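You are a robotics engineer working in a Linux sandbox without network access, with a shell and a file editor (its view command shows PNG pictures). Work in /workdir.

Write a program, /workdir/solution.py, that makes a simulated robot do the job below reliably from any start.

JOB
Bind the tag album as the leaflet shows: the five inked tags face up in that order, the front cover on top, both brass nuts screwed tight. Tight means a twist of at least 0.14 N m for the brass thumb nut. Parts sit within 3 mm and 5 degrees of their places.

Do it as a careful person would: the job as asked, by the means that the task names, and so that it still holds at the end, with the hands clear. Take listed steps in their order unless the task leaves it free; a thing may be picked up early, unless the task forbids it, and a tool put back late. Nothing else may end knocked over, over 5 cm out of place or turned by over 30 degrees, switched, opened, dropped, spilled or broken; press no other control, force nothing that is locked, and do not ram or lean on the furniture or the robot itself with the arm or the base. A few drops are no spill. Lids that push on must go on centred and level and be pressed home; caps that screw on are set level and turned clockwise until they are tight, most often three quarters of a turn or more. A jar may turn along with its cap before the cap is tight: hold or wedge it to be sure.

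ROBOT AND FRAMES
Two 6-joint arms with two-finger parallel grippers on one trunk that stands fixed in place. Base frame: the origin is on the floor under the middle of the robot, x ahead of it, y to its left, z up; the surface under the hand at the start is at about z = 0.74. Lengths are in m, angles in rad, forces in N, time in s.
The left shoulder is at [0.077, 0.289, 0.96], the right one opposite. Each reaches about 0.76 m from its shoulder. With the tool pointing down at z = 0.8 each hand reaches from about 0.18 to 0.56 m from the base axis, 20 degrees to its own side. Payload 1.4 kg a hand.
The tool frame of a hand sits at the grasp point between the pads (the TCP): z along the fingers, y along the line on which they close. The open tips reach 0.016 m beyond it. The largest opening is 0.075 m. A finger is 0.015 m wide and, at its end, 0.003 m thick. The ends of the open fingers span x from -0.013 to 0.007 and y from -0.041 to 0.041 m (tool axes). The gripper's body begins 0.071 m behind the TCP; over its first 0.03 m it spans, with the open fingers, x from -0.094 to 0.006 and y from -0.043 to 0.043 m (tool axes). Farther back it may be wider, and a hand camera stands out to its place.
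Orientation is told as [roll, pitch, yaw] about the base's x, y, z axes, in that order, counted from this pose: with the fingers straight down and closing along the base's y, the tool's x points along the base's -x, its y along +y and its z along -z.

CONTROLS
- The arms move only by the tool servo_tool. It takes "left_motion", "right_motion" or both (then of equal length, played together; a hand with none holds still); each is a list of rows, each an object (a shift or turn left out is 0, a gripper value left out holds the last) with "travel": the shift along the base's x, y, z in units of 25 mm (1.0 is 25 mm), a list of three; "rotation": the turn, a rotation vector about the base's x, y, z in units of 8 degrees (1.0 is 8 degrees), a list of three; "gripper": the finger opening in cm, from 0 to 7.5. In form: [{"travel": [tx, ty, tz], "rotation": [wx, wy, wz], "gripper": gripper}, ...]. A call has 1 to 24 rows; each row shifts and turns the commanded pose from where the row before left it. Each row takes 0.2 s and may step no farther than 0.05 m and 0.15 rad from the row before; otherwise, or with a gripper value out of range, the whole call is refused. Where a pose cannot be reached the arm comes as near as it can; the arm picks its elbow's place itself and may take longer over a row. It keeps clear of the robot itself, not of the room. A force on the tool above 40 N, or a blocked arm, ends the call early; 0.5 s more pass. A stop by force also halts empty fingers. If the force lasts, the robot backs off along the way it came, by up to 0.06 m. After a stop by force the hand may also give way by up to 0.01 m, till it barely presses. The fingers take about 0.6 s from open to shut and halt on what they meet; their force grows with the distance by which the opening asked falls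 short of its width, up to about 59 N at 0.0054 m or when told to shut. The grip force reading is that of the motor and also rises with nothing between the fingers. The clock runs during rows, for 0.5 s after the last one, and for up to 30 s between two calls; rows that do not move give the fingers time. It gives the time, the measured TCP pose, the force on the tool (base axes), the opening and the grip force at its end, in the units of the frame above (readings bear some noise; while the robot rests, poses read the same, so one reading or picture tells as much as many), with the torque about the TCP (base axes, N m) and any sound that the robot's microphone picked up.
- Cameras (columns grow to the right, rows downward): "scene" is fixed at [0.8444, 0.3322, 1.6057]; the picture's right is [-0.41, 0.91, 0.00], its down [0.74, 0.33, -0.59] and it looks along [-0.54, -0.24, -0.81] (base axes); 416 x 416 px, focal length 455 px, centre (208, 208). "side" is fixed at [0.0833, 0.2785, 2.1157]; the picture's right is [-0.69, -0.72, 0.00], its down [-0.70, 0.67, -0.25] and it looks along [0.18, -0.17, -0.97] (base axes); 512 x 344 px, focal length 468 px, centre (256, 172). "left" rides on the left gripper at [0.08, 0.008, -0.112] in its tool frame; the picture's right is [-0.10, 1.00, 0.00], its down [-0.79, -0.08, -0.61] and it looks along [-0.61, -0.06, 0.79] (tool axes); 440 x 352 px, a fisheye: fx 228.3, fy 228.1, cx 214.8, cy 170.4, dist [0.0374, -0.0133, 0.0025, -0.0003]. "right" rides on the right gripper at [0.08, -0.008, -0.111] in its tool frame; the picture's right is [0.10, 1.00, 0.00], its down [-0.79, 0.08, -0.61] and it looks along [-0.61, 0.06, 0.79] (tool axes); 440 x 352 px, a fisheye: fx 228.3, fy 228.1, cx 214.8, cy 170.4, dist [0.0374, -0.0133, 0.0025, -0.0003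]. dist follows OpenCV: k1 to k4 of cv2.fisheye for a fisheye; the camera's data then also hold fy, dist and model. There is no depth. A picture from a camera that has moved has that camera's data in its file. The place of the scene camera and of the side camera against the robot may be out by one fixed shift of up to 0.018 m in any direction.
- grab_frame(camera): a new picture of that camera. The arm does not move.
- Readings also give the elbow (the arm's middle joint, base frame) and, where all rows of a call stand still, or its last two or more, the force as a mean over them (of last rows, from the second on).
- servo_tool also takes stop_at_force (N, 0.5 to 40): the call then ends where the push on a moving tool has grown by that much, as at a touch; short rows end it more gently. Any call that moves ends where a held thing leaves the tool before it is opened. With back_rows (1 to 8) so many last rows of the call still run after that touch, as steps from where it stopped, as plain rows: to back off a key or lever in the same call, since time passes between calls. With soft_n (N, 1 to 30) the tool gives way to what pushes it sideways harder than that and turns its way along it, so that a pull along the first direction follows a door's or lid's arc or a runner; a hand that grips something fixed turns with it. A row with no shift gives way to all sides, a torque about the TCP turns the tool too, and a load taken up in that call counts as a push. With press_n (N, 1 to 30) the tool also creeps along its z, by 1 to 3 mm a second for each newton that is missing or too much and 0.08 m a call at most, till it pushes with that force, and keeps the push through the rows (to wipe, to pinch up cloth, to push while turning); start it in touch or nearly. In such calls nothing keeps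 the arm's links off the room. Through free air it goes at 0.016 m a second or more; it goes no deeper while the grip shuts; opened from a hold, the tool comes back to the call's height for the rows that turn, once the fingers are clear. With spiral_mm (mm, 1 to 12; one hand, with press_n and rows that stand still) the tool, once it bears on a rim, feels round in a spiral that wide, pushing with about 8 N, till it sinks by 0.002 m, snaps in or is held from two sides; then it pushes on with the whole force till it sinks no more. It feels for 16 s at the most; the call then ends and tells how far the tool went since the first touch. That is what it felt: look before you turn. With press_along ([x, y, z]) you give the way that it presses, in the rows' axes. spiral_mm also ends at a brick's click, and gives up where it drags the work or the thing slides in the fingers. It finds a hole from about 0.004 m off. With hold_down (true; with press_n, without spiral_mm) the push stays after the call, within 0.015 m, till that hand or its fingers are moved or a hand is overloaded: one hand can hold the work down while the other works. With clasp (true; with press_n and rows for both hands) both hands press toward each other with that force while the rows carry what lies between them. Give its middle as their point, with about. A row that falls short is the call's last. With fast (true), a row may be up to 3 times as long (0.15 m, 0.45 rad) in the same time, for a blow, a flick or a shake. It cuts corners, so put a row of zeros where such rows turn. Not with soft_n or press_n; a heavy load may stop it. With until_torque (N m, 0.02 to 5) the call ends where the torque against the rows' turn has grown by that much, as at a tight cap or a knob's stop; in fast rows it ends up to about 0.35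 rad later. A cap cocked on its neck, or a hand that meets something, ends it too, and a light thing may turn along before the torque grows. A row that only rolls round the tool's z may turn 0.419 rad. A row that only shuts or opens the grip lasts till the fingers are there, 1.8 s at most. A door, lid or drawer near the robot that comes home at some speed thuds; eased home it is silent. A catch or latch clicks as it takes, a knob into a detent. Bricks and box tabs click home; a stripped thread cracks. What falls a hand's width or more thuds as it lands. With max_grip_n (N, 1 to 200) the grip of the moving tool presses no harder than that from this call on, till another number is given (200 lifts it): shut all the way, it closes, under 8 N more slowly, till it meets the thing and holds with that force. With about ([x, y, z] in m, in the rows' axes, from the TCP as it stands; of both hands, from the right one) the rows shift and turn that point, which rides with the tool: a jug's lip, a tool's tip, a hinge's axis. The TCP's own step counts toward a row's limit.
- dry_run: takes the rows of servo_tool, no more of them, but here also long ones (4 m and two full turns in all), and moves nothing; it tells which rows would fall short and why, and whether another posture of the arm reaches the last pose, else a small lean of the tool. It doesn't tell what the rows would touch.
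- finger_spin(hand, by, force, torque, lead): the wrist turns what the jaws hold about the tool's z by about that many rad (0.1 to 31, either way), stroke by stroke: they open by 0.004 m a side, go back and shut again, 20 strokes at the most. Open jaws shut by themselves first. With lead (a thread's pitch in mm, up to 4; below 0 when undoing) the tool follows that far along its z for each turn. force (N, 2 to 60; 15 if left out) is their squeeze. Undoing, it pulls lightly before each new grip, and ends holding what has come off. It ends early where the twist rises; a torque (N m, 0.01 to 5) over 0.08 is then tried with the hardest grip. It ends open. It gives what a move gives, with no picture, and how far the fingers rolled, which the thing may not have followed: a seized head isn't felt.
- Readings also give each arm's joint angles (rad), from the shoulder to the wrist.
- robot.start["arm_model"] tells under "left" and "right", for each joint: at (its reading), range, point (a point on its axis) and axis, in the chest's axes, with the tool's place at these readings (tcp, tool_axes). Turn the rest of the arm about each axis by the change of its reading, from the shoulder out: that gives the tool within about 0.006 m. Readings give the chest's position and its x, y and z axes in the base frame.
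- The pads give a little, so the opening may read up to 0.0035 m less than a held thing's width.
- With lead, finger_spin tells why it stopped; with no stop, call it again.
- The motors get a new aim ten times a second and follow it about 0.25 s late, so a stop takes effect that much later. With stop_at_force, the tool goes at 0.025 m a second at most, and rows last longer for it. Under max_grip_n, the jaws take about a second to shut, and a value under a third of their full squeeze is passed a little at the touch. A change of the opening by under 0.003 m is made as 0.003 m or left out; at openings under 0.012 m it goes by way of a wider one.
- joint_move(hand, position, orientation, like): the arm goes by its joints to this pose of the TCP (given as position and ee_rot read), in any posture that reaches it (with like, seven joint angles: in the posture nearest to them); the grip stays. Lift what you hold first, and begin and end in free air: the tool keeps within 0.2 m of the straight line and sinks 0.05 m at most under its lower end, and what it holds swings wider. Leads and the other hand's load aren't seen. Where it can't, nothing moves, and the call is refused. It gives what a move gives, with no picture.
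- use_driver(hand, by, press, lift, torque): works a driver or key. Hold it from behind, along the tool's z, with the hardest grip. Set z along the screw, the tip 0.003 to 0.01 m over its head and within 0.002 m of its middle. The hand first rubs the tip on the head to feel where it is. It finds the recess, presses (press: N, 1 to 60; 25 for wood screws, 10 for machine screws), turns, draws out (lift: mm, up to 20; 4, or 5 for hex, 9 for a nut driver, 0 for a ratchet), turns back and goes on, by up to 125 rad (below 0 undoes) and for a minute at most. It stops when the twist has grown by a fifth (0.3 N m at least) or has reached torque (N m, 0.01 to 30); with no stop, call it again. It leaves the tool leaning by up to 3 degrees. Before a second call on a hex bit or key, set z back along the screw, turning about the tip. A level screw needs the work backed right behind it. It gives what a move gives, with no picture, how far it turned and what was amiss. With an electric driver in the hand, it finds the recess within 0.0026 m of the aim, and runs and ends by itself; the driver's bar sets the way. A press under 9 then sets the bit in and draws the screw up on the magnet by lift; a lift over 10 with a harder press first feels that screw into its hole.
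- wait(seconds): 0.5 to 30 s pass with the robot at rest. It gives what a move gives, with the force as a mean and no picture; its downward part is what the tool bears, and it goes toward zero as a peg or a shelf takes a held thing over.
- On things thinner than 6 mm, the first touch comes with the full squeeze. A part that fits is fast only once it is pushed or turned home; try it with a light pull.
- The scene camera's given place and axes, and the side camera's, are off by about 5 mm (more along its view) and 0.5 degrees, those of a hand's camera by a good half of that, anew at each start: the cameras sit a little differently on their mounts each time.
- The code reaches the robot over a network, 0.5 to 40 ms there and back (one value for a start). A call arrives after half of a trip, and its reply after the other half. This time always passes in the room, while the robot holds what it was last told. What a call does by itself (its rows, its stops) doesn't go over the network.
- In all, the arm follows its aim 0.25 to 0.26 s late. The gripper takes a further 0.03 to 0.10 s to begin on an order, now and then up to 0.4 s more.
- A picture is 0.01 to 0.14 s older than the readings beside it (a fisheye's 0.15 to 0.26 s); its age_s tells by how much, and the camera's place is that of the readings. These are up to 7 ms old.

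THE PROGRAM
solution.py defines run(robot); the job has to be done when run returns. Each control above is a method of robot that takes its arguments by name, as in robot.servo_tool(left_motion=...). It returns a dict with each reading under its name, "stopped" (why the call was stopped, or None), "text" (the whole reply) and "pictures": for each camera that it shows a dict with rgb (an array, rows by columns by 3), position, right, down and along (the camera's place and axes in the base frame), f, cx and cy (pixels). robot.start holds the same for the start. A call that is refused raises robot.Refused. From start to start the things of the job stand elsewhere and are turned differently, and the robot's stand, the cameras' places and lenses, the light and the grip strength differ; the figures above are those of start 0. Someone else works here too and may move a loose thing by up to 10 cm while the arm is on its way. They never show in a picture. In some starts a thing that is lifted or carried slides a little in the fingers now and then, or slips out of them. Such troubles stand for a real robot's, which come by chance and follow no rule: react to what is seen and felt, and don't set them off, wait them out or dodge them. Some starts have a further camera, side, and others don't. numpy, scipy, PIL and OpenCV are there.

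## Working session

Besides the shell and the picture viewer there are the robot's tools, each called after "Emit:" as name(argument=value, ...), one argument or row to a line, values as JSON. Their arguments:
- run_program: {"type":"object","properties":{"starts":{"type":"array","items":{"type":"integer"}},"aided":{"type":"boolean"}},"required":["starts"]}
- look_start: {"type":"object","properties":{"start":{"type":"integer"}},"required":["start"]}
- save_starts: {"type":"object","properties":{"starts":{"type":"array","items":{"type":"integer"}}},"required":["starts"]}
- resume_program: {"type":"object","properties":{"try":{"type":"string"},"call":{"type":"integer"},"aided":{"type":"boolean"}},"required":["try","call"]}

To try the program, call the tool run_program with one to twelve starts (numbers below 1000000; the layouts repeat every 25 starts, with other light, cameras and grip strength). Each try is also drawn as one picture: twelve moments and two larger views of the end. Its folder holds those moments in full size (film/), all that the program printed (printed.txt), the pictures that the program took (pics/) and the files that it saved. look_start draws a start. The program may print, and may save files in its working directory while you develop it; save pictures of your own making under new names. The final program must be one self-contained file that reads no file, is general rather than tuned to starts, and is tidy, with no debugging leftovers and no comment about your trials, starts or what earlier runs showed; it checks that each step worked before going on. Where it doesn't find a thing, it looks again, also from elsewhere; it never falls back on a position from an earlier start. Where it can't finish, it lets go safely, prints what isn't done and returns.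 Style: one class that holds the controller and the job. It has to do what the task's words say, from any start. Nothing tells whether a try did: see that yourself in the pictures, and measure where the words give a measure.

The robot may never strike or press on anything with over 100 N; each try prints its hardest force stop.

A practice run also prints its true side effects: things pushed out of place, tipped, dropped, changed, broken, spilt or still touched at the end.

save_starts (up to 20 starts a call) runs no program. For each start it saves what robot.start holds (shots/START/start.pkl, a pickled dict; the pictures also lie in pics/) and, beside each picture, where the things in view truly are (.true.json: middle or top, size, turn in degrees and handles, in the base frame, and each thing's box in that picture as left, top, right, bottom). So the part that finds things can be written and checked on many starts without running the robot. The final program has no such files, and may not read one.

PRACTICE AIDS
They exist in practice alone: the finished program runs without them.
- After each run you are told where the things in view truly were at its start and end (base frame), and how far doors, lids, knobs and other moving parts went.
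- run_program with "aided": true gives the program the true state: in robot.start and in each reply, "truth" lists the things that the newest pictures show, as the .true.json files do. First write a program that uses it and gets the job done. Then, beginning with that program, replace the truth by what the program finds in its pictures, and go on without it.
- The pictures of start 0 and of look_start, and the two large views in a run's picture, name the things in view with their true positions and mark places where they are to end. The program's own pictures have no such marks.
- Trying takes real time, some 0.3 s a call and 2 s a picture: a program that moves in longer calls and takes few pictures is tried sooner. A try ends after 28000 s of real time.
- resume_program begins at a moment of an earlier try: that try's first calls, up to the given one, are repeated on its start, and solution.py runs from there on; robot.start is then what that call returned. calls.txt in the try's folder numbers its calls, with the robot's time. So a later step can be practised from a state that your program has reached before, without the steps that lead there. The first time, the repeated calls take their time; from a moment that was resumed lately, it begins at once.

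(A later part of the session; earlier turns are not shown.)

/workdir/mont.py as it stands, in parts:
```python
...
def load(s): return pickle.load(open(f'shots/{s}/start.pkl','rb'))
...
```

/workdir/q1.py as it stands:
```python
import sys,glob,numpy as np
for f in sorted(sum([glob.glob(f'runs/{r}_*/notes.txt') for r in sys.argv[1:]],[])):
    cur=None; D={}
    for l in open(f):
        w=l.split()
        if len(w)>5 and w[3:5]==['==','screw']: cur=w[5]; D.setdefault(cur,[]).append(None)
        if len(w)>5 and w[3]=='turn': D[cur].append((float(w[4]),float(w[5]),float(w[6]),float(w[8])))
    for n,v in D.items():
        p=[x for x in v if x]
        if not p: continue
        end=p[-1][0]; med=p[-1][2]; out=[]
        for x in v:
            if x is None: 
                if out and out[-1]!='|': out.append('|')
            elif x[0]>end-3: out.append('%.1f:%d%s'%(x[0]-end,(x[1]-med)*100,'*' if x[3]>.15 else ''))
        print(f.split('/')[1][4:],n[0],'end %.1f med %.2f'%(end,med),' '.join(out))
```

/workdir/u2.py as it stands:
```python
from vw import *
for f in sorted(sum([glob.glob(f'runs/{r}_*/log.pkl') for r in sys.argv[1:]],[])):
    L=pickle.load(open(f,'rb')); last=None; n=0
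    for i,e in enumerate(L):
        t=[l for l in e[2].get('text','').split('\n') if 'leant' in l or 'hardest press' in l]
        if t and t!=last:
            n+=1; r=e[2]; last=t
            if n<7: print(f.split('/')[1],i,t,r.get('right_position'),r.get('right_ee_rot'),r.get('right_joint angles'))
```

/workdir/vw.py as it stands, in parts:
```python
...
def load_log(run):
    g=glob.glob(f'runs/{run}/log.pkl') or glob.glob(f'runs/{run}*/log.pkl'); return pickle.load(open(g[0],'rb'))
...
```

```bash
cd /workdir; export OMP_NUM_THREADS=1; python u2.py 041 2>&1 | tail -30; ls runs/041_start7; cat runs/041_start7/printed.txt
```

```text
calls.txt
film
film.png
log.pkl
notes.txt
pics
printed.txt
solution.py
Mishap: the album back did not come up with the fingers.
Mishap: the album back did not come up with the fingers.
The album is bound and both nuts are tight.
calls 847 pictures 356 cpu 41
```

```bash
cd /workdir; export OMP_NUM_THREADS=1; python q1.py 041 2>&1 | cut -c1-220; grep -v "settle\| try \|signs\|refit" runs/041_start7/notes.txt | head -40
```

```text
start14 f end 39.2 med 0.06 -2.5:0 -2.0:0 -1.5:5 -1.0:9 -0.9:14 | -0.7:17 -0.5:22 -0.4:23* | -0.4:7* -0.4:11* | -0.2:30 -0.0:28 0.0:15*
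start14 s end 39.4 med 0.09 -2.9:-1 -2.3:-2 -1.8:-2 -1.3:5 -1.1:13 | -1.0:15 -0.8:24 -0.5:29 | -0.5:23* -0.5:15* | -0.3:9 -0.1:21 0.0:29
start16 f end 38.7 med 0.07 -2.7:-1 -2.2:-3 -1.7:1 -1.1:7 -0.7:10 -0.6:21 | -0.4:19 -0.2:15 0.0:24
start16 s end 38.8 med 0.07 -2.5:-1 -2.0:0 -1.5:0 -1.0:3 -0.5:14 -0.4:21 | -0.3:21 -0.1:23 0.0:32*
start23 f end 39.1 med 0.08 -2.9:0 -2.4:0 -1.9:0 -1.4:1 -0.9:8 -0.7:11 | -0.5:23 -0.3:28 -0.3:21 | -0.2:18 -0.0:26* 0.0:20*
start23 s end 39.2 med 0.07 -2.5:0 -2.0:0 -1.5:0 -1.0:4 -0.8:9 | -0.6:12 -0.4:17 -0.2:20 | -0.2:11* -0.1:30* 0.0:29*
start24 f end 39.1 med 0.06 -2.6:-2 -2.1:1 -1.6:3 -1.1:9 -0.9:18 | -0.7:14 -0.5:25 -0.4:21* | -0.4:21* -0.4:15* | -0.2:11 -0.1:21 0.0:15*
start24 s end 39.6 med 0.08 -2.8:0 -2.3:-1 -1.8:0 -1.3:9 -1.2:16 | -1.0:18 -0.8:20 -0.6:31 | -0.5:17 -0.5:22* | -0.3:12 -0.1:31 0.0:32
start26 f end 41.4 med 0.10 -2.8:9 -2.7:12 -2.6:0* -2.6:4* | -2.4:21 -2.3:1 -2.2:6* -2.0:10* | -1.9:10 -1.8:6 -1.6:29* | -1.4:15 -1.2:3 -1.0:16 -1.0:11* -0.9:6* | -0.7:11 -0.6:12 -0.4:11 -0.4:6* | -0.2:27 -0.2:19* 0.0:4*
start26 s end 39.4 med 0.08 -2.9:0 -2.4:0 -1.8:1 -1.4:5 -1.2:13 | -1.0:13 -0.8:20 -0.6:29 | -0.4:21 -0.2:6 0.0:14
start29 f end 39.1 med 0.09 -3.0:-3 -2.5:0 -2.0:0 -1.5:3 -1.0:10 -0.8:12 | -0.8:12* -0.6:20* -0.4:26* | -0.3:3* -0.3:21* | -0.2:14 -0.0:24 0.0:17*
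start29 s end 39.4 med 0.09 -2.7:2 -2.2:0 -1.7:0 -1.2:4 -1.0:10 | -0.8:14 -0.6:20 -0.4:26 | -0.3:30 -0.2:34* 0.0:28*
start32 f end 39.5 med 0.08 -2.8:2 -2.3:-3 -1.8:1 -1.3:2 -1.1:2 | -0.6:12 -0.4:15 -0.4:21* | -0.2:6 -0.1:18 0.0:18*
start32 s end 39.5 med 0.06 -2.8:0 -2.3:-1 -1.8:-3 -1.4:3 -1.1:-2 | -0.6:19 -0.5:23 -0.4:28* | -0.2:10 -0.1:29 0.0:29*
start37 f end 38.7 med 0.08 -2.6:-1 -2.0:0 -1.6:0 -1.1:5 -0.6:15 -0.4:19 | -0.2:22 -0.1:14* 0.0:25*
start37 s end 39.3 med 0.09 -2.5:-1 -2.0:0 -1.5:0 -1.0:4 -0.8:10 | -0.6:11 -0.4:19 -0.2:23 | -0.2:32 -0.0:30* 0.0:33*
start43 f end 39.2 med 0.08 -2.6:0 -2.1:1 -1.6:0 -1.1:10 -0.9:12 | -0.8:17 -0.6:20 -0.6:17* | -0.5:25* -0.5:18* | -0.4:14 -0.2:17 0.0:26
start43 s end 39.5 med 0.08 -2.8:2 -2.3:0 -1.8:0 -1.3:12 -1.1:16 | -0.9:18 -0.7:31 -0.6:30 | -0.5:30 -0.4:26* | -0.2:18 -0.1:36 0.0:34*
start45 f end 38.8 med 0.07 -2.8:0 -2.3:0 -1.7:2 -1.3:-1 -0.8:10 -0.6:15 | -0.4:11 -0.2:25 -0.2:8* | -0.2:13* -0.0:30* 0.0:15*
start45 s end 39.3 med 0.09 -2.6:0 -2.1:0 -1.6:1 -1.1:8 -1.1:3* | -0.9:12 -0.7:19 -0.5:17 | -0.5:11* -0.4:13* | -0.3:5 -0.1:26 0.0:12
start46 f end 39.1 med 0.08 -2.6:-1 -2.1:-1 -1.6:2 -1.1:3 -0.9:6 | -0.8:8 -0.6:12 -0.4:8 -0.3:21 | -0.2:10 -0.0:14* 0.0:19*
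start46 s end 39.4 med 0.09 -2.7:-2 -2.2:-2 -1.7:0 -1.2:4 -1.0:4 | -0.5:17 -0.3:31 -0.3:27* | -0.1:13 0.0:23 0.0:10*
start7 f end 39.0 med 0.07 -2.5:0 -2.0:2 -1.5:1 -1.0:4 -0.8:3 | -0.6:9 -0.4:11 -0.3:17 | -0.1:20 -0.0:13* 0.0:24*
start7 s end 39.1 med 0.06 -3.0:-4 -2.5:0 -2.0:2 -1.5:0 -1.0:2 -0.8:8 | -0.6:13 -0.4:18 -0.2:26 | -0.1:19 -0.0:23* 0.0:28*
0 0s r == use left
1 3s l == survey right
14 27s r calibrate [-4.2  1.3 -3.5] 0.09
14 27s r == survey left
27 50s l calibrate [2.3 1.1 3.4] 0.26
27 50s l == add_leaf blue tag
30 58s r shift 1 0.15 -0.9000000000000001 [0. 0.]
37 67s r grip album back 0.0032 58.8
60 109s l leaf grip 0 0.35 0.0074
69 120s l grip blue tag 0.0531 15.1
86 136s l lower 0 [ 1.9 -1.1  4.8  1.9 -2.   5.1] 0.0 0 [-2.9, 3.3, -0.7]
88 137s l lower 1 [ 0.1  0.7 -2.8  0.1  0.1 -3.3] 0.2 0 [-1.7, 2.4, 1.1]
90 139s l lower 2 [-0.2  0.6 -2.5 -0.2  0.  -3. ] 0.2 1 [-0.1, 1.7, 1.5]
92 140s l lower 3 [-0.5  0.6 -6.4 -0.5  0.6 -7.4] 0.3 0 [-1.3, 0.4, 1.0]
94 142s l lower 4 [  0.2  -0.4 -15.5   0.2  -0.3 -16.1] 0.6 0 [0.5, 0.2, 1.2]
99 147s l seated blue tag 0.98 [-0.1  0.4  0.5 -2.2  8.8  1.1]
99 147s l == add_leaf green tag
102 152s l leaf grip 0 0.55 0.0074
109 160s l grip green tag 0.0531 15.4
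122 172s l lower 0 [ 2.2 -1.3  5.8  2.2 -1.3  6.5] 0.0 0 [0.7, -0.8, -0.5]
124 174s l lower 1 [ 0.1  0.9 -3.   0.1  0.7 -3.1] 0.2 0 [-1.5, 1.9, 1.8]
126 176s l lower 2 [-0.1  0.9 -5.3 -0.1  0.8 -5.8] 0.3 0 [-1.6, 2.4, 1.4]
128 178s l lower 3 [  0.2   0.7 -14.    0.2   0.6 -14.5] 0.5 0 [0.1, 0.8, 3.1]
133 183s l seated green tag 1.0 [-0.8 -0.   0.1  6.2  3.8 -0.9]
133 183s l == add_leaf yellow tag
136 187s l leaf grip 0 0.35 0.0074
143 196s l grip yellow tag 0.0534 17.4
158 210s l lower 0 [ 2.5 -2.1  6.1  2.5 -2.3  6.7] 0.0 0 [0.2, 1.2, -0.7]
160 212s l lower 1 [-0.1  0.9 -4.8 -0.1  0.6 -5.2] 0.1 0 [-1.5, 1.0, 1.4]
162 213s l lower 2 [ -0.3  -0.2 -10.4  -0.4  -0.5 -10.9] 0.5 0 [-0.1, -0.7, 4.6]
164 215s l lower 3 [ -0.6  -0.6 -10.   -0.6  -1.  -10.5] 0.5 1 [-1.7, 1.9, 5.2]
169 220s l seated yellow tag 1.0 [-0.9  0.1  0.9 -1.3  4.7 -0.4]
169 220s l == add_leaf orange tag
172 225s l leaf grip 0 0.35 0.0074
179 234s l grip orange tag 0.0534 16.7
202 255s l lower 0 [ 2.  -1.6  5.4  2.  -1.2  5.5] 0.0 0 [-0.3, 1.2, 0.5]
204 257s l lower 1 [ 0.4 -0.2 -0.1  0.4  0.2 -0.6] 0.1 0 [-1.3, 1.0, 1.2]
206 259s l lower 2 [-0.3  1.7 -6.  -0.3  1.6 -6.9] 0.2 0 [-1.9, 2.0, 0.8]
208 260s l lower 3 [ 0.3  0.9 -8.2  0.3  0.8 -8.9] 0.2 0 [0.2, -0.7, 4.4]
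210 262s l lower 4 [ 0.1  0.8 -7.9  0.1  0.6 -8.7] 0.2 1 [-1.3, 2.1, 5.7]
```

```bash
cd /workdir; export OMP_NUM_THREADS=1; grep -v "settle\| try \|signs\|refit" runs/041_start23/notes.txt | grep -B12 -A25 MISHAP | cut -c1-200 | head -70; cat vw.py | head -40
```

```text
203 256s l lower 3 [-0.4  2.8 -7.2 -0.4  2.9 -8.3] 0.3 0 [-0.7, 1.6, 1.7]
205 258s l lower 4 [-0.5  2.9 -8.  -0.5  2.8 -9.1] 0.4 1 [-0.1, 1.1, 3.6]
210 263s l seated orange tag 1.0 [-0.4 -0.1 -0.6  3.7 10.4 -2.6]
210 263s l == add_leaf pink tag
216 276s r leaf grip 0 0.25 0.0074
225 287s r grip pink tag 0.0533 15.8
238 300s r lower 0 [3.1 2.  7.  3.1 2.7 8. ] 0.0 0 [-1.9, -1.2, 0.5]
240 302s r lower 1 [-0.8 -1.2 -3.5 -0.8 -0.9 -4. ] 0.4 0 [-1.8, -1.2, 1.2]
242 303s r lower 2 [-0.7 -1.2 -3.8 -0.7 -1.  -4.2] 0.2 1 [-2.6, -2.1, 1.5]
244 305s r lower 3 [-0.7 -2.7 -7.7 -0.7 -2.6 -8.7] 0.4 0 [-0.6, -1.3, 2.3]
249 310s r seated pink tag 0.98 [-0.8  0.5  0.   2.3  4.4  3.3]
249 310s r == add_leaf front cover
259 324s r MISHAP the front cover is no longer where it was
273 348s r calibrate [ 0.1 -0.   0. ] 0.09
286 370s l calibrate [-0.1  0.   0.1] 0.13
292 383s r leaf grip 0 0.15 0.0098
301 394s r grip front cover 0.0575 13.9
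320 412s r lower 0 [3.  1.7 5.8 3.  2.1 6.6] 0.0 0 [0.8, 0.4, -0.1]
322 414s r lower 1 [0.9 0.  0.4 0.9 0.4 0.1] 0.3 0 [-3.0, -1.3, 3.4]
324 415s r lower 2 [-0.7 -1.1 -3.8 -0.7 -1.  -4.7] 0.3 0 [-0.3, -0.9, 2.2]
326 417s r lower 3 [-0.7 -1.1 -3.8 -0.7 -1.  -4.7] 0.3 1 [-0.1, -0.8, 1.7]
328 418s r lower 4 [-0.7 -2.4 -8.  -0.8 -2.5 -9.5] 0.3 0 [-0.6, -1.7, 1.9]
333 423s r seated front cover 1.0 [-1.1  0.1  0.9  0.3  8.9 -1.8]
333 423s r == screw first nut
336 427s r nut grip 0.25
347 439s r grip first nut 0.019 25.9
366 456s r lower 0 [2.8 2.7 7.3] 0.0 0 [-0.2, -0.1, -1.2]
368 459s r lower 1 [-0.  -0.1 -3.2] 0.0 0 [-1.9, -0.8, 2.7]
373 466s r pull -3.2 -0.1
382 480s r grip first nut 0.0187 53.6
384 486s r turn 1.59 0.09 0.09 along 0.01 [0.9, 3.8, 8.8] 0.0187
386 491s r turn 3.2 0.052 0.071 along 0.0 [3.3, 2.2, 9.2] 0.0187
389 494s r == screw first nut
395 507s r grip first nut 0.0187 52.7
397 512s r turn 4.78 0.08 0.08 along 0.02 [2.7, 4.6, 10.2] 0.0187
399 518s r turn 6.38 0.042 0.066 along 0.01 [3.8, 3.3, 9.0] 0.0187
402 520s r == screw first nut
408 533s r grip first nut 0.0187 52.8
import sys; from dv import *
def load_log(run):
    g=glob.glob(f'runs/{run}/log.pkl') or glob.glob(f'runs/{run}*/log.pkl'); return pickle.load(open(g[0],'rb'))
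def restore(S,L,i):
    import copy
    class B(S.AlbumBinder):
        def say(s,*a): print('  ',*a)
    b=B(types.SimpleNamespace(start=L[0][2])); m=L[i][3]
    b.reading=[r for n,k,r,_ in L[:i+1] if 'left_position' in r][-1]
    b.__dict__.update(copy.deepcopy(m['state']))
    for h,d in m['arms'].items(): b.arms[h].__dict__.update(copy.deepcopy(d))
    b.arm=b.arms[m['hand']]; p=dict(L[i][2]['pictures'][m['hand']])
    if 'jpg' in p: p['rgb']=cv2.imdecode(p['jpg'],1)
    return b,b.make_view(p),m
def replay(S,L,i):
    j=max(k for k in range(i) if L[k][0]=='grab_frame' and isinstance(L[k][3],dict))
    b,v,m=restore(S,L,j)
    for k in range(j+1,i):
        if 'left_position' in L[k][2]: b.note(L[k][2])
    p=dict(L[i][2]['pictures'][b.arm.hand])
    if 'jpg' in p: p['rgb']=cv2.imdecode(p['jpg'],1)
    return b,b.make_view(p)
def overlay(S,b,v,scale=2,box=(0,0,440,300),label=''):
    im=cv2.resize((255*(np.clip(v.image*np.median(b.arm.woods,axis=0)/128,0,255)/255.)**.75).astype(np.uint8),None,fx=scale,fy=scale,interpolation=cv2.INTER_CUBIC)
    P=lambda u:tuple(int(round(x)) for x in np.clip(((np.asarray(u,float)+.5)*scale-.5)*8,-1e6,1e6))
    for n,m in v.edges.items():
        for s,g in zip(v.strips.get(n,[]),m): cv2.line(im,P(s[1]),P(s[-2]),(0,255,255) if g else (255,0,0),1,cv2.LINE_AA,3)
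    x0,y0,x1,y1=[int(t*scale) for t in box]; im=im[y0:y1,x0:x1].copy(); cv2.putText(im,str(label),(4,18),0,.6,(255,255,0),2); return im
def show(S,L,i,scale=2,box=(60,0,380,250),raw=False,gamma=.75):
    b,v,m=restore(S,L,i)
    im=cv2.resize((255*(np.clip(v.image*np.median(b.arm.woods,axis=0)/128,0,255)/255.)**gamma).astype(np.uint8),None,fx=scale,fy=scale,interpolation=cv2.INTER_CUBIC)
    P=lambda u:tuple(int(round(x)) for x in np.clip(((np.asarray(u,float)+.5)*scale-.5)*8,-1e6,1e6))
    if not raw:
        for n,(st,good) in m['edges'].items():
            for s,g in zip(st,good): cv2.line(im,P(s[0]),P(s[1]),(0,255,255) if g else (255,0,0),1,cv2.LINE_AA,3)
        if S.BACK in b.places:
            for p in S.POSTS: cv2.circle(im,P(b.pixels(v,S.apply(b.in_tool(S.BACK),[*p,S.POST_HEIGHT]))),10,(255,255,255),-1,cv2.LINE_AA,3)
        n=b.held()
        if n:
            for p in (S.POSTS if n in S.LEAVES else [(0,0)]): cv2.circle(im,P(b.pixels(v,S.apply(b.in_tool(n),[*p,0]))),20,(0,255,0),1,cv2.LINE_AA,3)
```

```bash
cd /workdir; export OMP_NUM_THREADS=1; grep -v "settle\| try \|signs" runs/041_start7/notes.txt | grep -B14 -A8 MISHAP | cut -c1-200 | head -90; cat g4.py | head -30; cat t6.py | head -20
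```

```text
526 745s r refit album back 60 59 75
527 747s r grip first nut 0.0182 59.2
529 748s r refit album back 60 58 66
529 748s r turn 38.86 0.27 0.06 along 0.08 [-1.3, -2.1, 15.6] 0.0182
531 750s r refit album back 61 62 67
531 750s r turn 38.95 0.199 0.06 along 0.18 [2.5, 2.0, 12.1] 0.0182
533 752s r turn 38.99 0.311 0.065 along 0.34 [-3.2, -2.0, 14.7] 0.0182
536 755s r refit album back 69 68 81
536 755s r == screw second nut
539 761s r shift 1 0.15 -2.220446049250313e-16 [-0.  0.]
545 767s r refit album back 57 58 70
546 769s r grip album back 0.0186 58.6
547 769s r refit album back 57 57 61
549 771s r refit album back 46 51 62
549 771s r MISHAP the album back did not come up with the fingers
558 784s r shift 1 0.15 -2.220446049250313e-16 [-0.  0.]
564 790s r refit album back 57 57 69
565 792s r grip album back 0.0186 59.0
568 793s r refit album back 47 53 62
568 793s r MISHAP the album back did not come up with the fingers
577 806s r shift 1 0.15 -2.220446049250313e-16 [-0.  0.]
583 812s r refit album back 56 56 70
584 814s r grip album back 0.0186 58.9
596 825s r refit album back 59 60 71
601 832s r nut grip 0.45
608 840s r grip second nut 0.0192 22.4
629 859s r lower 0 [1.3 1.  6.2] 0.0 0 [-0.7, 0.0, -0.3]
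631 861s r lower 1 [ 0.1 -0.4 -1.8] 0.2 0 [-1.7, -0.7, 3.2]
from vw import *
import collections
np.set_printoptions(precision=1,suppress=True,linewidth=200)
# jumps of a held part in the tool frame between pictures, before it reaches the posts
for f in sorted(sum([glob.glob(f'runs/{r}_*/notes.txt') for r in sys.argv[1:]],[])):
    L=load_log(f.split('/')[1]); low={int(l.split()[0]) for l in open(f) if ' lower 0 ' in l}; prev=None; out=[]; stop=False; n=0
    for i,e in enumerate(L):
        if e[0]!='grab_frame' or not isinstance(e[3],dict): continue
        st=e[3]['state']; h=[k for k,c in st['carriers'].items() if c=='arm']
        if not h: prev=None; stop=False; n=0; continue
        P=st['places'][h[0]][:3,3]*1000; n+=1
        if prev is not None and not stop and n>2 and np.linalg.norm(P-prev)>(1.2 if 'nut' in h[0] else 2.2) and 'back' not in h[0]: out.append('%s@%d %s'%(h[0].replace(' tag',''),i,P-prev))
        prev=P; stop|=i in low
    if out: print(f.split('/')[1],'; '.join(out)[:220])
from vw import *
run=sys.argv[1]; L=load_log(run); lo,hi=map(int,sys.argv[2].split('-')); last={}
for i in range(lo,hi+1):
    s=''
    for t in L[i][2].get('truth',[]):
        if any(k in t['name'] for k in sys.argv[3:]):
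            v=(tuple(t['centre']),t['yaw'],t['tilt'])
            if v not in last.get(t['name'],[])[-2:]: s+=' | %s %s y%d t%d'%(t['name'].replace('album','').strip()[:6],t['centre'],t['yaw'],t['tilt']); last.setdefault(t['name'],[]).append(v)
    if s: print(i,s)
```

```bash
cd /workdir; export OMP_NUM_THREADS=1; python t6.py 041_start7 530-600 back cover | cut -c1-200; python vw.py 041_start7 545 547 549 568 585 587
```

```text
530  | back [0.405, -0.101, 0.755] y-111 t0 | front  [0.405, -0.1, 0.76] y-111 t0 | cover  [0.588, -0.33, 0.748] y-87 t0
532  | back [0.398, -0.106, 0.756] y-120 t1 | front  [0.398, -0.105, 0.761] y-120 t1
535  | back [0.398, -0.106, 0.755] y-120 t0 | front  [0.398, -0.106, 0.76] y-120 t0
546  | back [0.398, -0.107, 0.755] y-120 t0
548  | back [0.397, -0.107, 0.758] y-120 t0 | front  [0.397, -0.107, 0.763] y-120 t0
550  | back [0.395, -0.109, 0.797] y-120 t1 | front  [0.394, -0.109, 0.802] y-120 t1
552  | back [0.397, -0.108, 0.79] y-120 t1 | front  [0.396, -0.107, 0.795] y-120 t1
553  | back [0.393, -0.11, 0.756] y-120 t1 | front  [0.393, -0.11, 0.761] y-120 t1
555  | back [0.393, -0.11, 0.755] y-120 t0 | front  [0.392, -0.11, 0.76] y-120 t0
567  | back [0.392, -0.111, 0.759] y-120 t1 | front  [0.392, -0.11, 0.764] y-120 t1
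569  | back [0.39, -0.113, 0.796] y-120 t1 | front  [0.389, -0.112, 0.801] y-120 t1
571  | back [0.39, -0.112, 0.793] y-120 t0 | front  [0.389, -0.112, 0.798] y-120 t1
572  | back [0.388, -0.113, 0.756] y-120 t1 | front  [0.387, -0.113, 0.761] y-120 t1
574  | back [0.388, -0.113, 0.755] y-120 t0 | front  [0.387, -0.113, 0.76] y-120 t0
586  | back [0.384, -0.116, 0.756] y-120 t1 | front  [0.384, -0.115, 0.761] y-120 t1
588  | back [0.423, -0.091, 0.757] y-92 t1 | front  [0.423, -0.091, 0.762] y-92 t1
590  | back [0.427, -0.09, 0.755] y-92 t0 | front  [0.426, -0.09, 0.76] y-92 t0
592  | front  [0.427, -0.09, 0.76] y-92 t0usage: vw.py [-h] [-s S] [-c C] [-b B] [-r] [-v] run calls
vw.py: error: unrecognized arguments: 547 549 568 585 587
```

View /workdir/v/a.png

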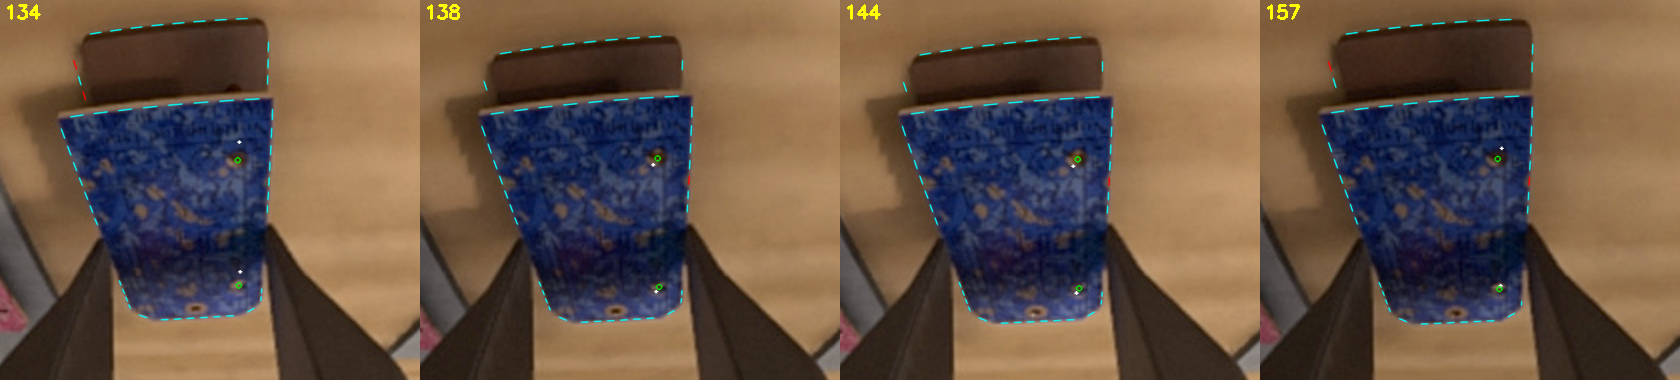

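```bash
cd /workdir; export OMP_NUM_THREADS=1; python vw.py 041_start7 545,547,549,568,585,587; python - <<'E'
from vw import *
L=load_log('041_start7')
for i in (547,549,566,568,585,587):
    if isinstance(L[i][3],dict): print(i,{n:(int(m.sum()),len(m)) for n,(s,m) in L[i][3]['edges'].items()})
E
```

```text
547 {'album back': (18, 18), 'front cover': (32, 32), 'first nut': (7, 12), 'right board': (25, 25)}
549 {'album back': (6, 18), 'front cover': (32, 32), 'first nut': (8, 12), 'right board': (25, 25)}
566 {'album back': (17, 18), 'front cover': (32, 32), 'first nut': (10, 11), 'right board': (25, 25)}
568 {'album back': (4, 18), 'front cover': (32, 32), 'first nut': (11, 12), 'right board': (27, 27)}
585 {'album back': (17, 18), 'front cover': (32, 32), 'first nut': (11, 13), 'right board': (26, 26)}
587 {'album back': (15, 18), 'front cover': (32, 32), 'first nut': (11, 13), 'right board': (27, 27)}
```

View /workdir/v/a.png

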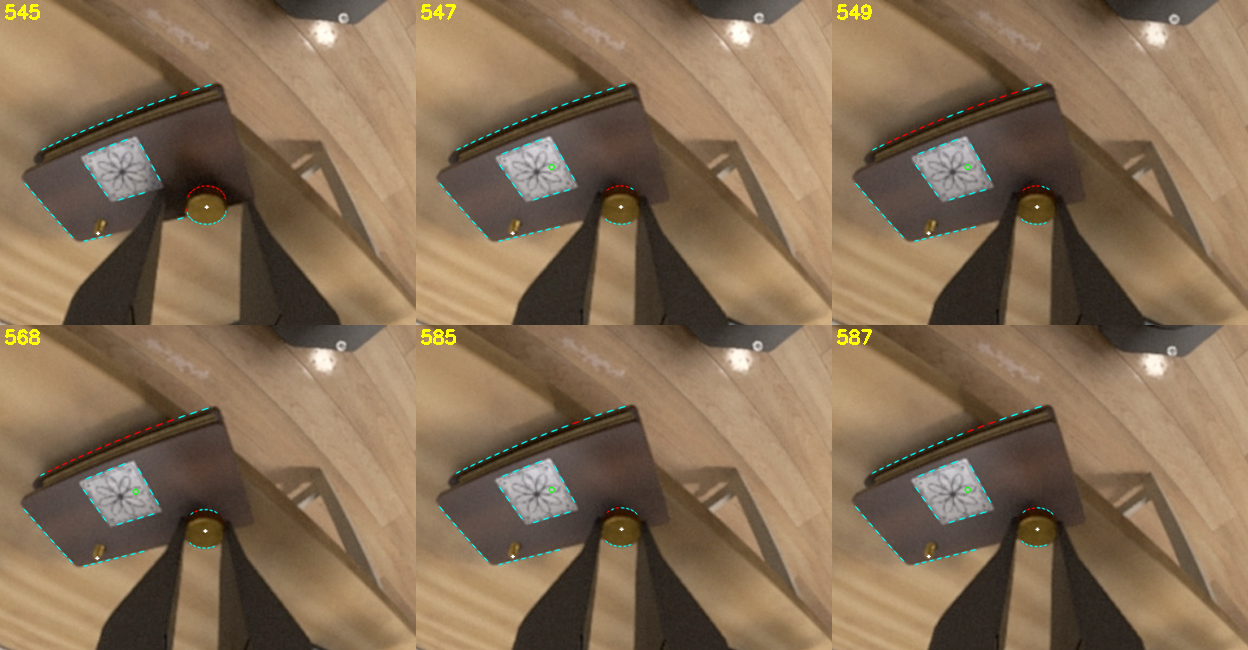

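```bash
cd /workdir; export OMP_NUM_THREADS=1; python t6.py 041_start23 1-292 "front cover" | cut -c1-200; sed -n '/^249 /,/^292 /p' runs/041_start23/notes.txt | cut -c1-150 | head -60; python vw.py 041_start23 251,253,255,257,259; awk 'length>120{print FILENAME": "FNR": "length}' src/*.py | head -50
```

```text
1  | front  [0.298, -0.272, 0.758] y-96 t0
249 310s r seated pink tag 0.98 [-0.8  0.5  0.   2.3  4.4  3.3]
249 310s r == add_leaf front cover
251 313s r try front cover 0.35 66 0.45 0.03
251 313s r try front cover 0.35 68 0.43 -0.11
255 318s r try front cover 0.5 47 0.55 0.0
255 318s r try front cover 0.5 53 0.45 -0.06
257 321s r try front cover 0.42 68 0.5 0.06
257 321s r try front cover 0.42 68 0.5 -0.03
259 324s r try front cover 0.46 64 0.48 -0.06
259 324s r try front cover 0.46 65 0.43 -0.01
259 324s r try front cover 0.37 68 0.28 -0.05
259 324s r try front cover 0.37 68 0.47 0.08
259 324s r MISHAP the front cover is no longer where it was
263 330s r try right board 0.42 50 1.0 0.0
263 330s r try album back 0.8 46 0.91 0.0
263 330s r try front cover 0.35 26 0.85 0.02
263 330s r signs 4
263 330s r try front cover 0.35 27 0.74 -0.02
263 330s r signs 2
263 330s r try first nut 0.77 24 1.0 0.0
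265 335s r try front cover 0.38 46 0.5 -0.09
265 335s r try front cover 0.38 50 0.36 0.05
269 341s r try front cover 0.47 68 0.59 -0.03
269 341s r try front cover 0.47 55 0.49 0.0
269 341s r try front cover 0.34 68 0.46 0.0
269 341s r try front cover 0.34 68 0.47 -0.02
269 341s r try second nut 0.82 24 1.0 0.0
271 345s r try front cover 0.39 35 0.8 0.0
271 345s r signs 4
271 345s r try front cover 0.39 28 0.86 -0.0
271 345s r signs 0
273 348s r try front cover 0.46 68 0.53 -0.03
273 348s r try front cover 0.46 68 0.5 0.03
273 348s r calibrate [ 0.1 -0.   0. ] 0.09
276 354s l try left board 0.45 50 1.0 0.0
278 358s l try front cover 0.44 68 0.59 0.03
278 358s l try front cover 0.44 68 0.51 0.0
280 360s l try front cover 0.34 42 0.57 0.03
280 360s l try front cover 0.34 49 0.47 -0.01
284 368s l try front cover 0.37 68 0.59 -0.06
284 368s l try front cover 0.37 68 0.53 0.05
286 370s l try front cover 0.58 68 0.93 -0.09
286 370s l signs 12
286 370s l try front cover 0.58 68 0.78 0.07
286 370s l signs 8
286 370s l calibrate [-0.1  0.   0.1] 0.13
289 378s r try album back 0.81 48 0.92 0.0
291 382s r try right board 0.65 59 1.0 0.0
291 382s r try front cover 0.83 68 0.87 -0.02
291 382s r signs 16
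291 382s r try front cover 0.83 68 0.76 0.0
291 382s r signs 4
292 383s r leaf grip 0 0.15 0.0098
src/10_move.py: 58: 125
src/20_see.py: 288: 124
src/30_find.py: 20: 124
src/30_find.py: 44: 121
src/30_find.py: 72: 149
src/30_find.py: 102: 121
src/40_job.py: 57: 123
src/40_job.py: 121: 229
src/40_job.py: 191: 123
src/40_job.py: 298: 123
src/40_job.py: 447: 184
```

View /workdir/v/a.png

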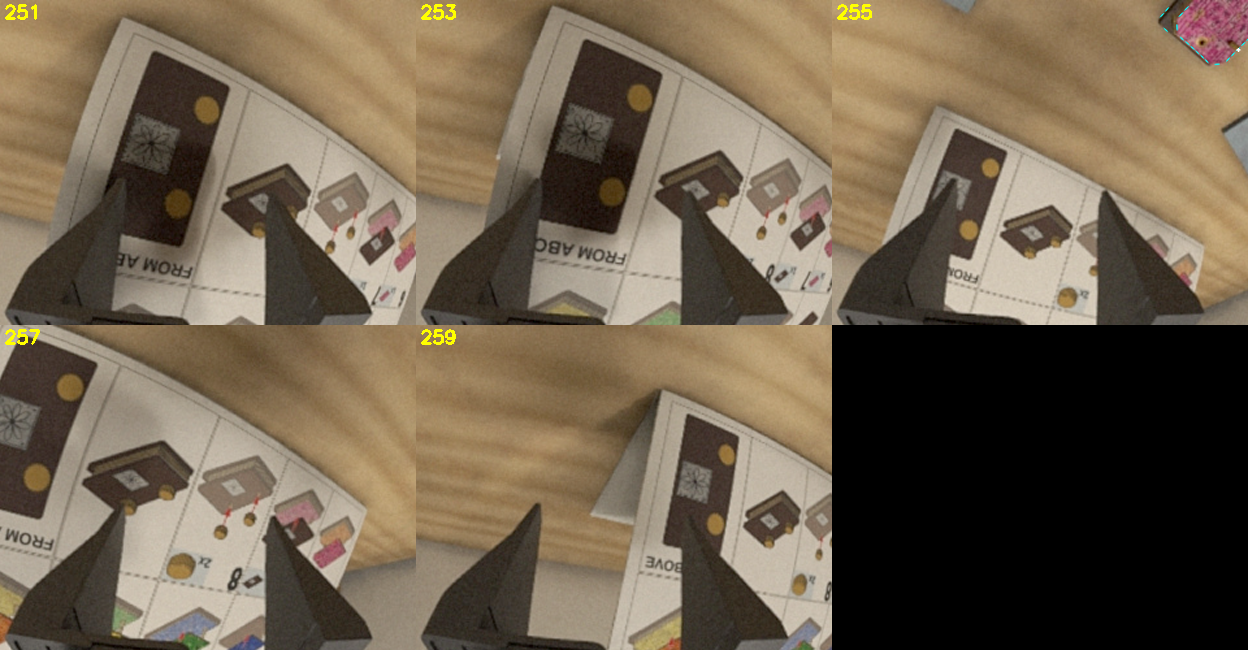

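```bash
cd /workdir; export OMP_NUM_THREADS=1; sed -n '1,/== add_leaf blue/p' runs/041_start23/notes.txt | cut -c1-150 | head -70; python - <<'E'
from vw import *
import json
L=load_log('041_start23')
for t in L[0][2]['truth']: print({k:v for k,v in t.items() if k!='box'})
for i in range(249,260):
    r=L[i][2]
    if 'right_position' in r: print(i,L[i][0],r['right_position'],r['right_ee_rot'],r['right_wrist_force'])
print(L[249][3]['state']['hints']['front cover'] if isinstance(L[249][3],dict) else None)
E
ls shots | head -80 | tr '\n' ' '; ls shots/23/pics
```

```text
0 0s r == use left
1 3s l == survey right
4 8s r try right board 0.41 46 1.0 0.0
4 8s r try album back 0.63 40 0.92 0.0
4 8s r signs 0.64472455 0.010830283
4 8s r try album back 0.63 40 0.92 0.0
4 8s r signs 0.060231186 0.6941254
4 8s r try pink tag 0.51 32 0.97 0.01
4 8s r try front cover 0.5 55 0.76 -0.02
4 8s r signs 2
4 8s r try front cover 0.5 56 0.77 0.01
4 8s r signs 3
4 8s r try front cover 0.38 33 0.76 -0.0
4 8s r signs 7
4 8s r try front cover 0.38 35 0.8 -0.04
4 8s r signs 4
4 8s r try first nut 0.78 24 1.0 0.0
4 8s r try second nut 0.73 24 0.88 0.0
10 20s r try yellow tag 0.58 28 1.0 -0.01
10 20s r try front cover 0.67 68 0.78 -0.02
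10 20s r signs 1
10 20s r try front cover 0.67 68 0.82 0.01
10 20s r signs 4
10 20s r try front cover 0.45 58 0.67 -0.02
10 20s r signs 12
10 20s r try front cover 0.45 54 0.57 -0.03
12 24s r refit front cover 4 5 13
12 24s r lost front cover 4 27
12 24s r try green tag 0.84 48 1.0 -0.02
12 24s r try front cover 0.44 42 0.76 -0.01
12 24s r signs 6
12 24s r try front cover 0.44 36 0.81 -0.06
12 24s r signs 0
14 27s r try blue tag 0.83 48 1.0 -0.02
14 27s r try orange tag 0.64 25 0.96 -0.02
14 27s r try front cover 0.57 62 0.76 0.01
14 27s r signs 1
14 27s r try front cover 0.57 62 0.76 -0.01
14 27s r signs 1
14 27s r try front cover 0.44 68 0.56 0.01
14 27s r try front cover 0.44 68 0.47 -0.01
14 27s r calibrate [-2.9 -2.1  3.2] 0.04
14 27s r == survey left
17 34s l try left board 0.48 49 0.96 0.0
17 34s l try green tag 0.82 40 1.0 0.01
17 34s l try yellow tag 0.53 26 1.0 -0.0
27 51s l calibrate [ 1.4  0.6 -2.2] 0.13
27 51s l == add_leaf blue tag
{'name': 'album back', 'centre': [0.323, -0.036, 0.755], 'size': [0.058, 0.114, 0.031], 'yaw': 180.0, 'tilt': 0, 'foot_top_z': [0.74, 0.771]}
{'name': 'blue album tag', 'centre': [0.31, 0.243, 0.757], 'size': [0.054, 0.108, 0.002], 'yaw': -100.0, 'tilt': 0, 'foot_top_z': [0.756, 0.758]}
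{'name': 'green album tag', 'centre': [0.446, 0.219, 0.757], 'size': [0.054, 0.108, 0.002], 'yaw': -100.0, 'tilt': 0, 'foot_top_z': [0.756, 0.758]}
{'name': 'yellow album tag', 'centre': [0.295, 0.158, 0.757], 'size': [0.054, 0.108, 0.002], 'yaw': -100.0, 'tilt': 0, 'foot_top_z': [0.756, 0.758]}
{'name': 'orange album tag', 'centre': [0.325, 0.328, 0.757], 'size': [0.054, 0.108, 0.002], 'yaw': -100.0, 'tilt': 0, 'foot_top_z': [0.756, 0.758]}
{'name': 'pink album tag', 'centre': [0.308, -0.186, 0.757], 'size': [0.054, 0.108, 0.002], 'yaw': -96.0, 'tilt': 0, 'foot_top_z': [0.756, 0.758]}
{'name': 'album front cover', 'centre': [0.298, -0.272, 0.758], 'size': [0.058, 0.114, 0.005], 'yaw': -96.0, 'tilt': 0, 'foot_top_z': [0.756, 0.761]}
{'name': 'brass thumb nut', 'centre': [0.418, -0.204, 0.754], 'size': [0.02, 0.02, 0.012], 'yaw': 84.0, 'tilt': 0, 'foot_top_z': [0.748, 0.76]}
{'name': 'brass thumb nut', 'centre': [0.411, -0.274, 0.754], 'size': [0.02, 0.02, 0.012], 'yaw': 84.0, 'tilt': 0, 'foot_top_z': [0.748, 0.76]}
{'name': 'album tag board', 'centre': [0.371, 0.232, 0.748], 'size': [0.26, 0.26, 0.016], 'yaw': -100.0, 'tilt': 0, 'foot_top_z': [0.74, 0.756]}
{'name': 'album cover board', 'centre': [0.36, -0.278, 0.748], 'size': [0.26, 0.26, 0.016], 'yaw': -96.0, 'tilt': 0, 'foot_top_z': [0.74, 0.756]}
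{'name': 'album leaflet', 'centre': [0.689, 0.047, 0.873], 'size': [0.42, 0.193, 0.265], 'yaw': -98.0, 'tilt': 0, 'foot_top_z': [0.74, 1.005]}
250 servo_tool [0.6076, -0.0939, 0.8387] [0.024, -0.471, 0.33] [-4.6, -1.7, 0.6]
252 servo_tool [0.6182, -0.1064, 0.8439] [0.017, -0.552, 0.309] [5.8, 2.9, 3.9]
254 servo_tool [0.5302, -0.0972, 0.8748] [0.007, -0.277, 0.38] [-1.3, 0.6, -0.7]
256 servo_tool [0.5831, -0.0174, 0.8568] [0.016, -0.597, 0.461] [-4.1, -1.3, -1.2]
258 servo_tool [0.5988, -0.1892, 0.8766] [0.011, -0.407, 0.17] [-4.0, 0.0, -1.7]
[[ 0.98 -0.18 -0.07  0.66]
 [ 0.18  0.98  0.01 -0.08]
 [ 0.07 -0.03  1.    0.76]
 [ 0.    0.    0.    1.  ]]
0 1 10 11 12 13 14 15 16 17 18 19 2 20 21 22 23 24 25 26 27 28 29 3 30 31 32 33 34 35 36 37 38 39 4 40 41 42 43 44 5 6 7 8 9 000_left.json
000_left.png
000_left.true.json
000_right.json
000_right.png
000_right.true.json
000_scene.json
000_scene.png
000_scene.true.json
000_side.json
000_side.png
000_side.true.json
```

```bash
cd /workdir; export OMP_NUM_THREADS=1; python - <<'E'
import json,glob,numpy as np
for s in range(25):
    T={}
    for f in glob.glob(f'shots/{s}/pics/*.true.json'):
        d=json.load(open(f)); d=d if isinstance(d,list) else d.get('things',d)
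        for t in d:
            k=t['name']+(str(t['centre']) if 'nut' in t['name'] else ''); T[k]=t
    lf=T.get('album leaflet'); P=np.array([t['centre'] for k,t in T.items() if 'leaflet' not in k and 'board' not in k and ('album' in k or 'nut' in k)])
    other=[(k,t['centre']) for k,t in T.items() if 'album' not in k and 'nut' not in k]
    b=[T[k]['centre'][:2] for k in('album tag board','album cover board') if k in T]
    print(s,lf and (lf['centre'],lf['size'],lf['yaw']),'x',P[:,0].min(),P[:,0].max(),'y',P[:,1].min(),P[:,1].max(),b,other)
E
```

```text
0 ([0.725, 0.075, 0.873], [0.42, 0.193, 0.265], -94.0) x 0.339 0.49 y -0.246 0.338 [[0.407, 0.257], [0.407, -0.246]] []
1 None x 0.488 0.626 y -0.202 0.401 [[0.55, 0.315], [0.569, -0.19]] []
2 None x 0.341 0.495 y -0.222 0.378 [[0.421, 0.28], [0.409, -0.225]] []
3 ([0.736, 0.136, 0.873], [0.42, 0.193, 0.265], -96.0) x 0.346 0.488 y -0.188 0.355 [[0.412, 0.267], [0.417, -0.193]] []
4 None x 0.416 0.578 y -0.342 0.299 [[0.502, 0.215], [0.486, -0.336]] []
5 ([0.696, -0.079, 0.873], [0.42, 0.193, 0.265], -85.0) x 0.331 0.483 y -0.327 0.274 [[0.408, 0.202], [0.422, -0.335]] []
6 ([0.664, 0.106, 0.873], [0.42, 0.193, 0.265], -77.0) x 0.31 0.448 y -0.275 0.336 [[0.372, 0.25], [0.398, -0.274]] []
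7 None x 0.495 0.647 y -0.333 0.297 [[0.588, -0.33]] []
8 None x 0.339 0.491 y -0.249 0.345 [[0.407, 0.263], [0.436, -0.248]] []
9 None x 0.441 0.595 y -0.221 0.397 [[0.519, 0.315], [0.5, -0.215]] []
10 ([0.689, 0.007, 0.873], [0.42, 0.193, 0.265], -93.0) x 0.338 0.487 y -0.241 0.344 [[0.411, 0.263], [0.425, -0.238]] []
11 ([0.699, -0.141, 0.873], [0.42, 0.193, 0.265], -102.0) x 0.338 0.48 y -0.371 0.229 [[0.404, 0.146], [0.404, -0.375]] []
12 ([0.689, -0.032, 0.873], [0.42, 0.193, 0.265], -89.0) x 0.336 0.479 y -0.325 0.253 [[0.403, 0.172], [0.413, -0.324]] []
13 None x 0.376 0.562 y -0.313 0.283 [[0.46, 0.183], [0.484, -0.314]] []
14 None x 0.459 0.614 y -0.184 0.444 [[0.538, 0.364], [0.521, -0.185]] []
15 None x 0.378 0.563 y -0.277 0.334 [[0.487, 0.251], [0.455, -0.266]] []
16 ([0.661, -0.107, 0.873], [0.42, 0.193, 0.265], -95.0) x 0.259 0.437 y -0.268 0.337 [[0.353, 0.232], [0.388, -0.264]] []
17 ([0.697, -0.127, 0.873], [0.42, 0.193, 0.265], -83.0) x 0.335 0.485 y -0.285 0.331 [[0.41, 0.236], [0.4, -0.285]] []
18 ([0.743, 0.004, 0.873], [0.42, 0.193, 0.265], -94.0) x 0.342 0.488 y -0.283 0.337 [[0.412, 0.248], [0.419, -0.286]] []
19 ([0.729, 0.055, 0.873], [0.42, 0.193, 0.265], -90.0) x 0.33 0.499 y -0.286 0.329 [[0.407, 0.233], [0.449, -0.284]] []
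20 ([0.67, 0.184, 0.873], [0.42, 0.193, 0.265], -92.0) x 0.316 0.468 y -0.155 0.425 [[0.392, 0.336], [0.378, -0.158]] []
21 None x 0.388 0.545 y -0.18 0.413 [[0.467, 0.316], [0.477, -0.182]] []
22 None x 0.395 0.556 y -0.232 0.349 [[0.481, 0.265], [0.464, -0.227]] []
23 ([0.689, 0.047, 0.873], [0.42, 0.193, 0.265], -98.0) x 0.295 0.446 y -0.274 0.328 [[0.371, 0.232], [0.36, -0.278]] []
24 None x 0.438 0.586 y -0.153 0.44 [[0.51, 0.353], [0.507, -0.15]] []
```

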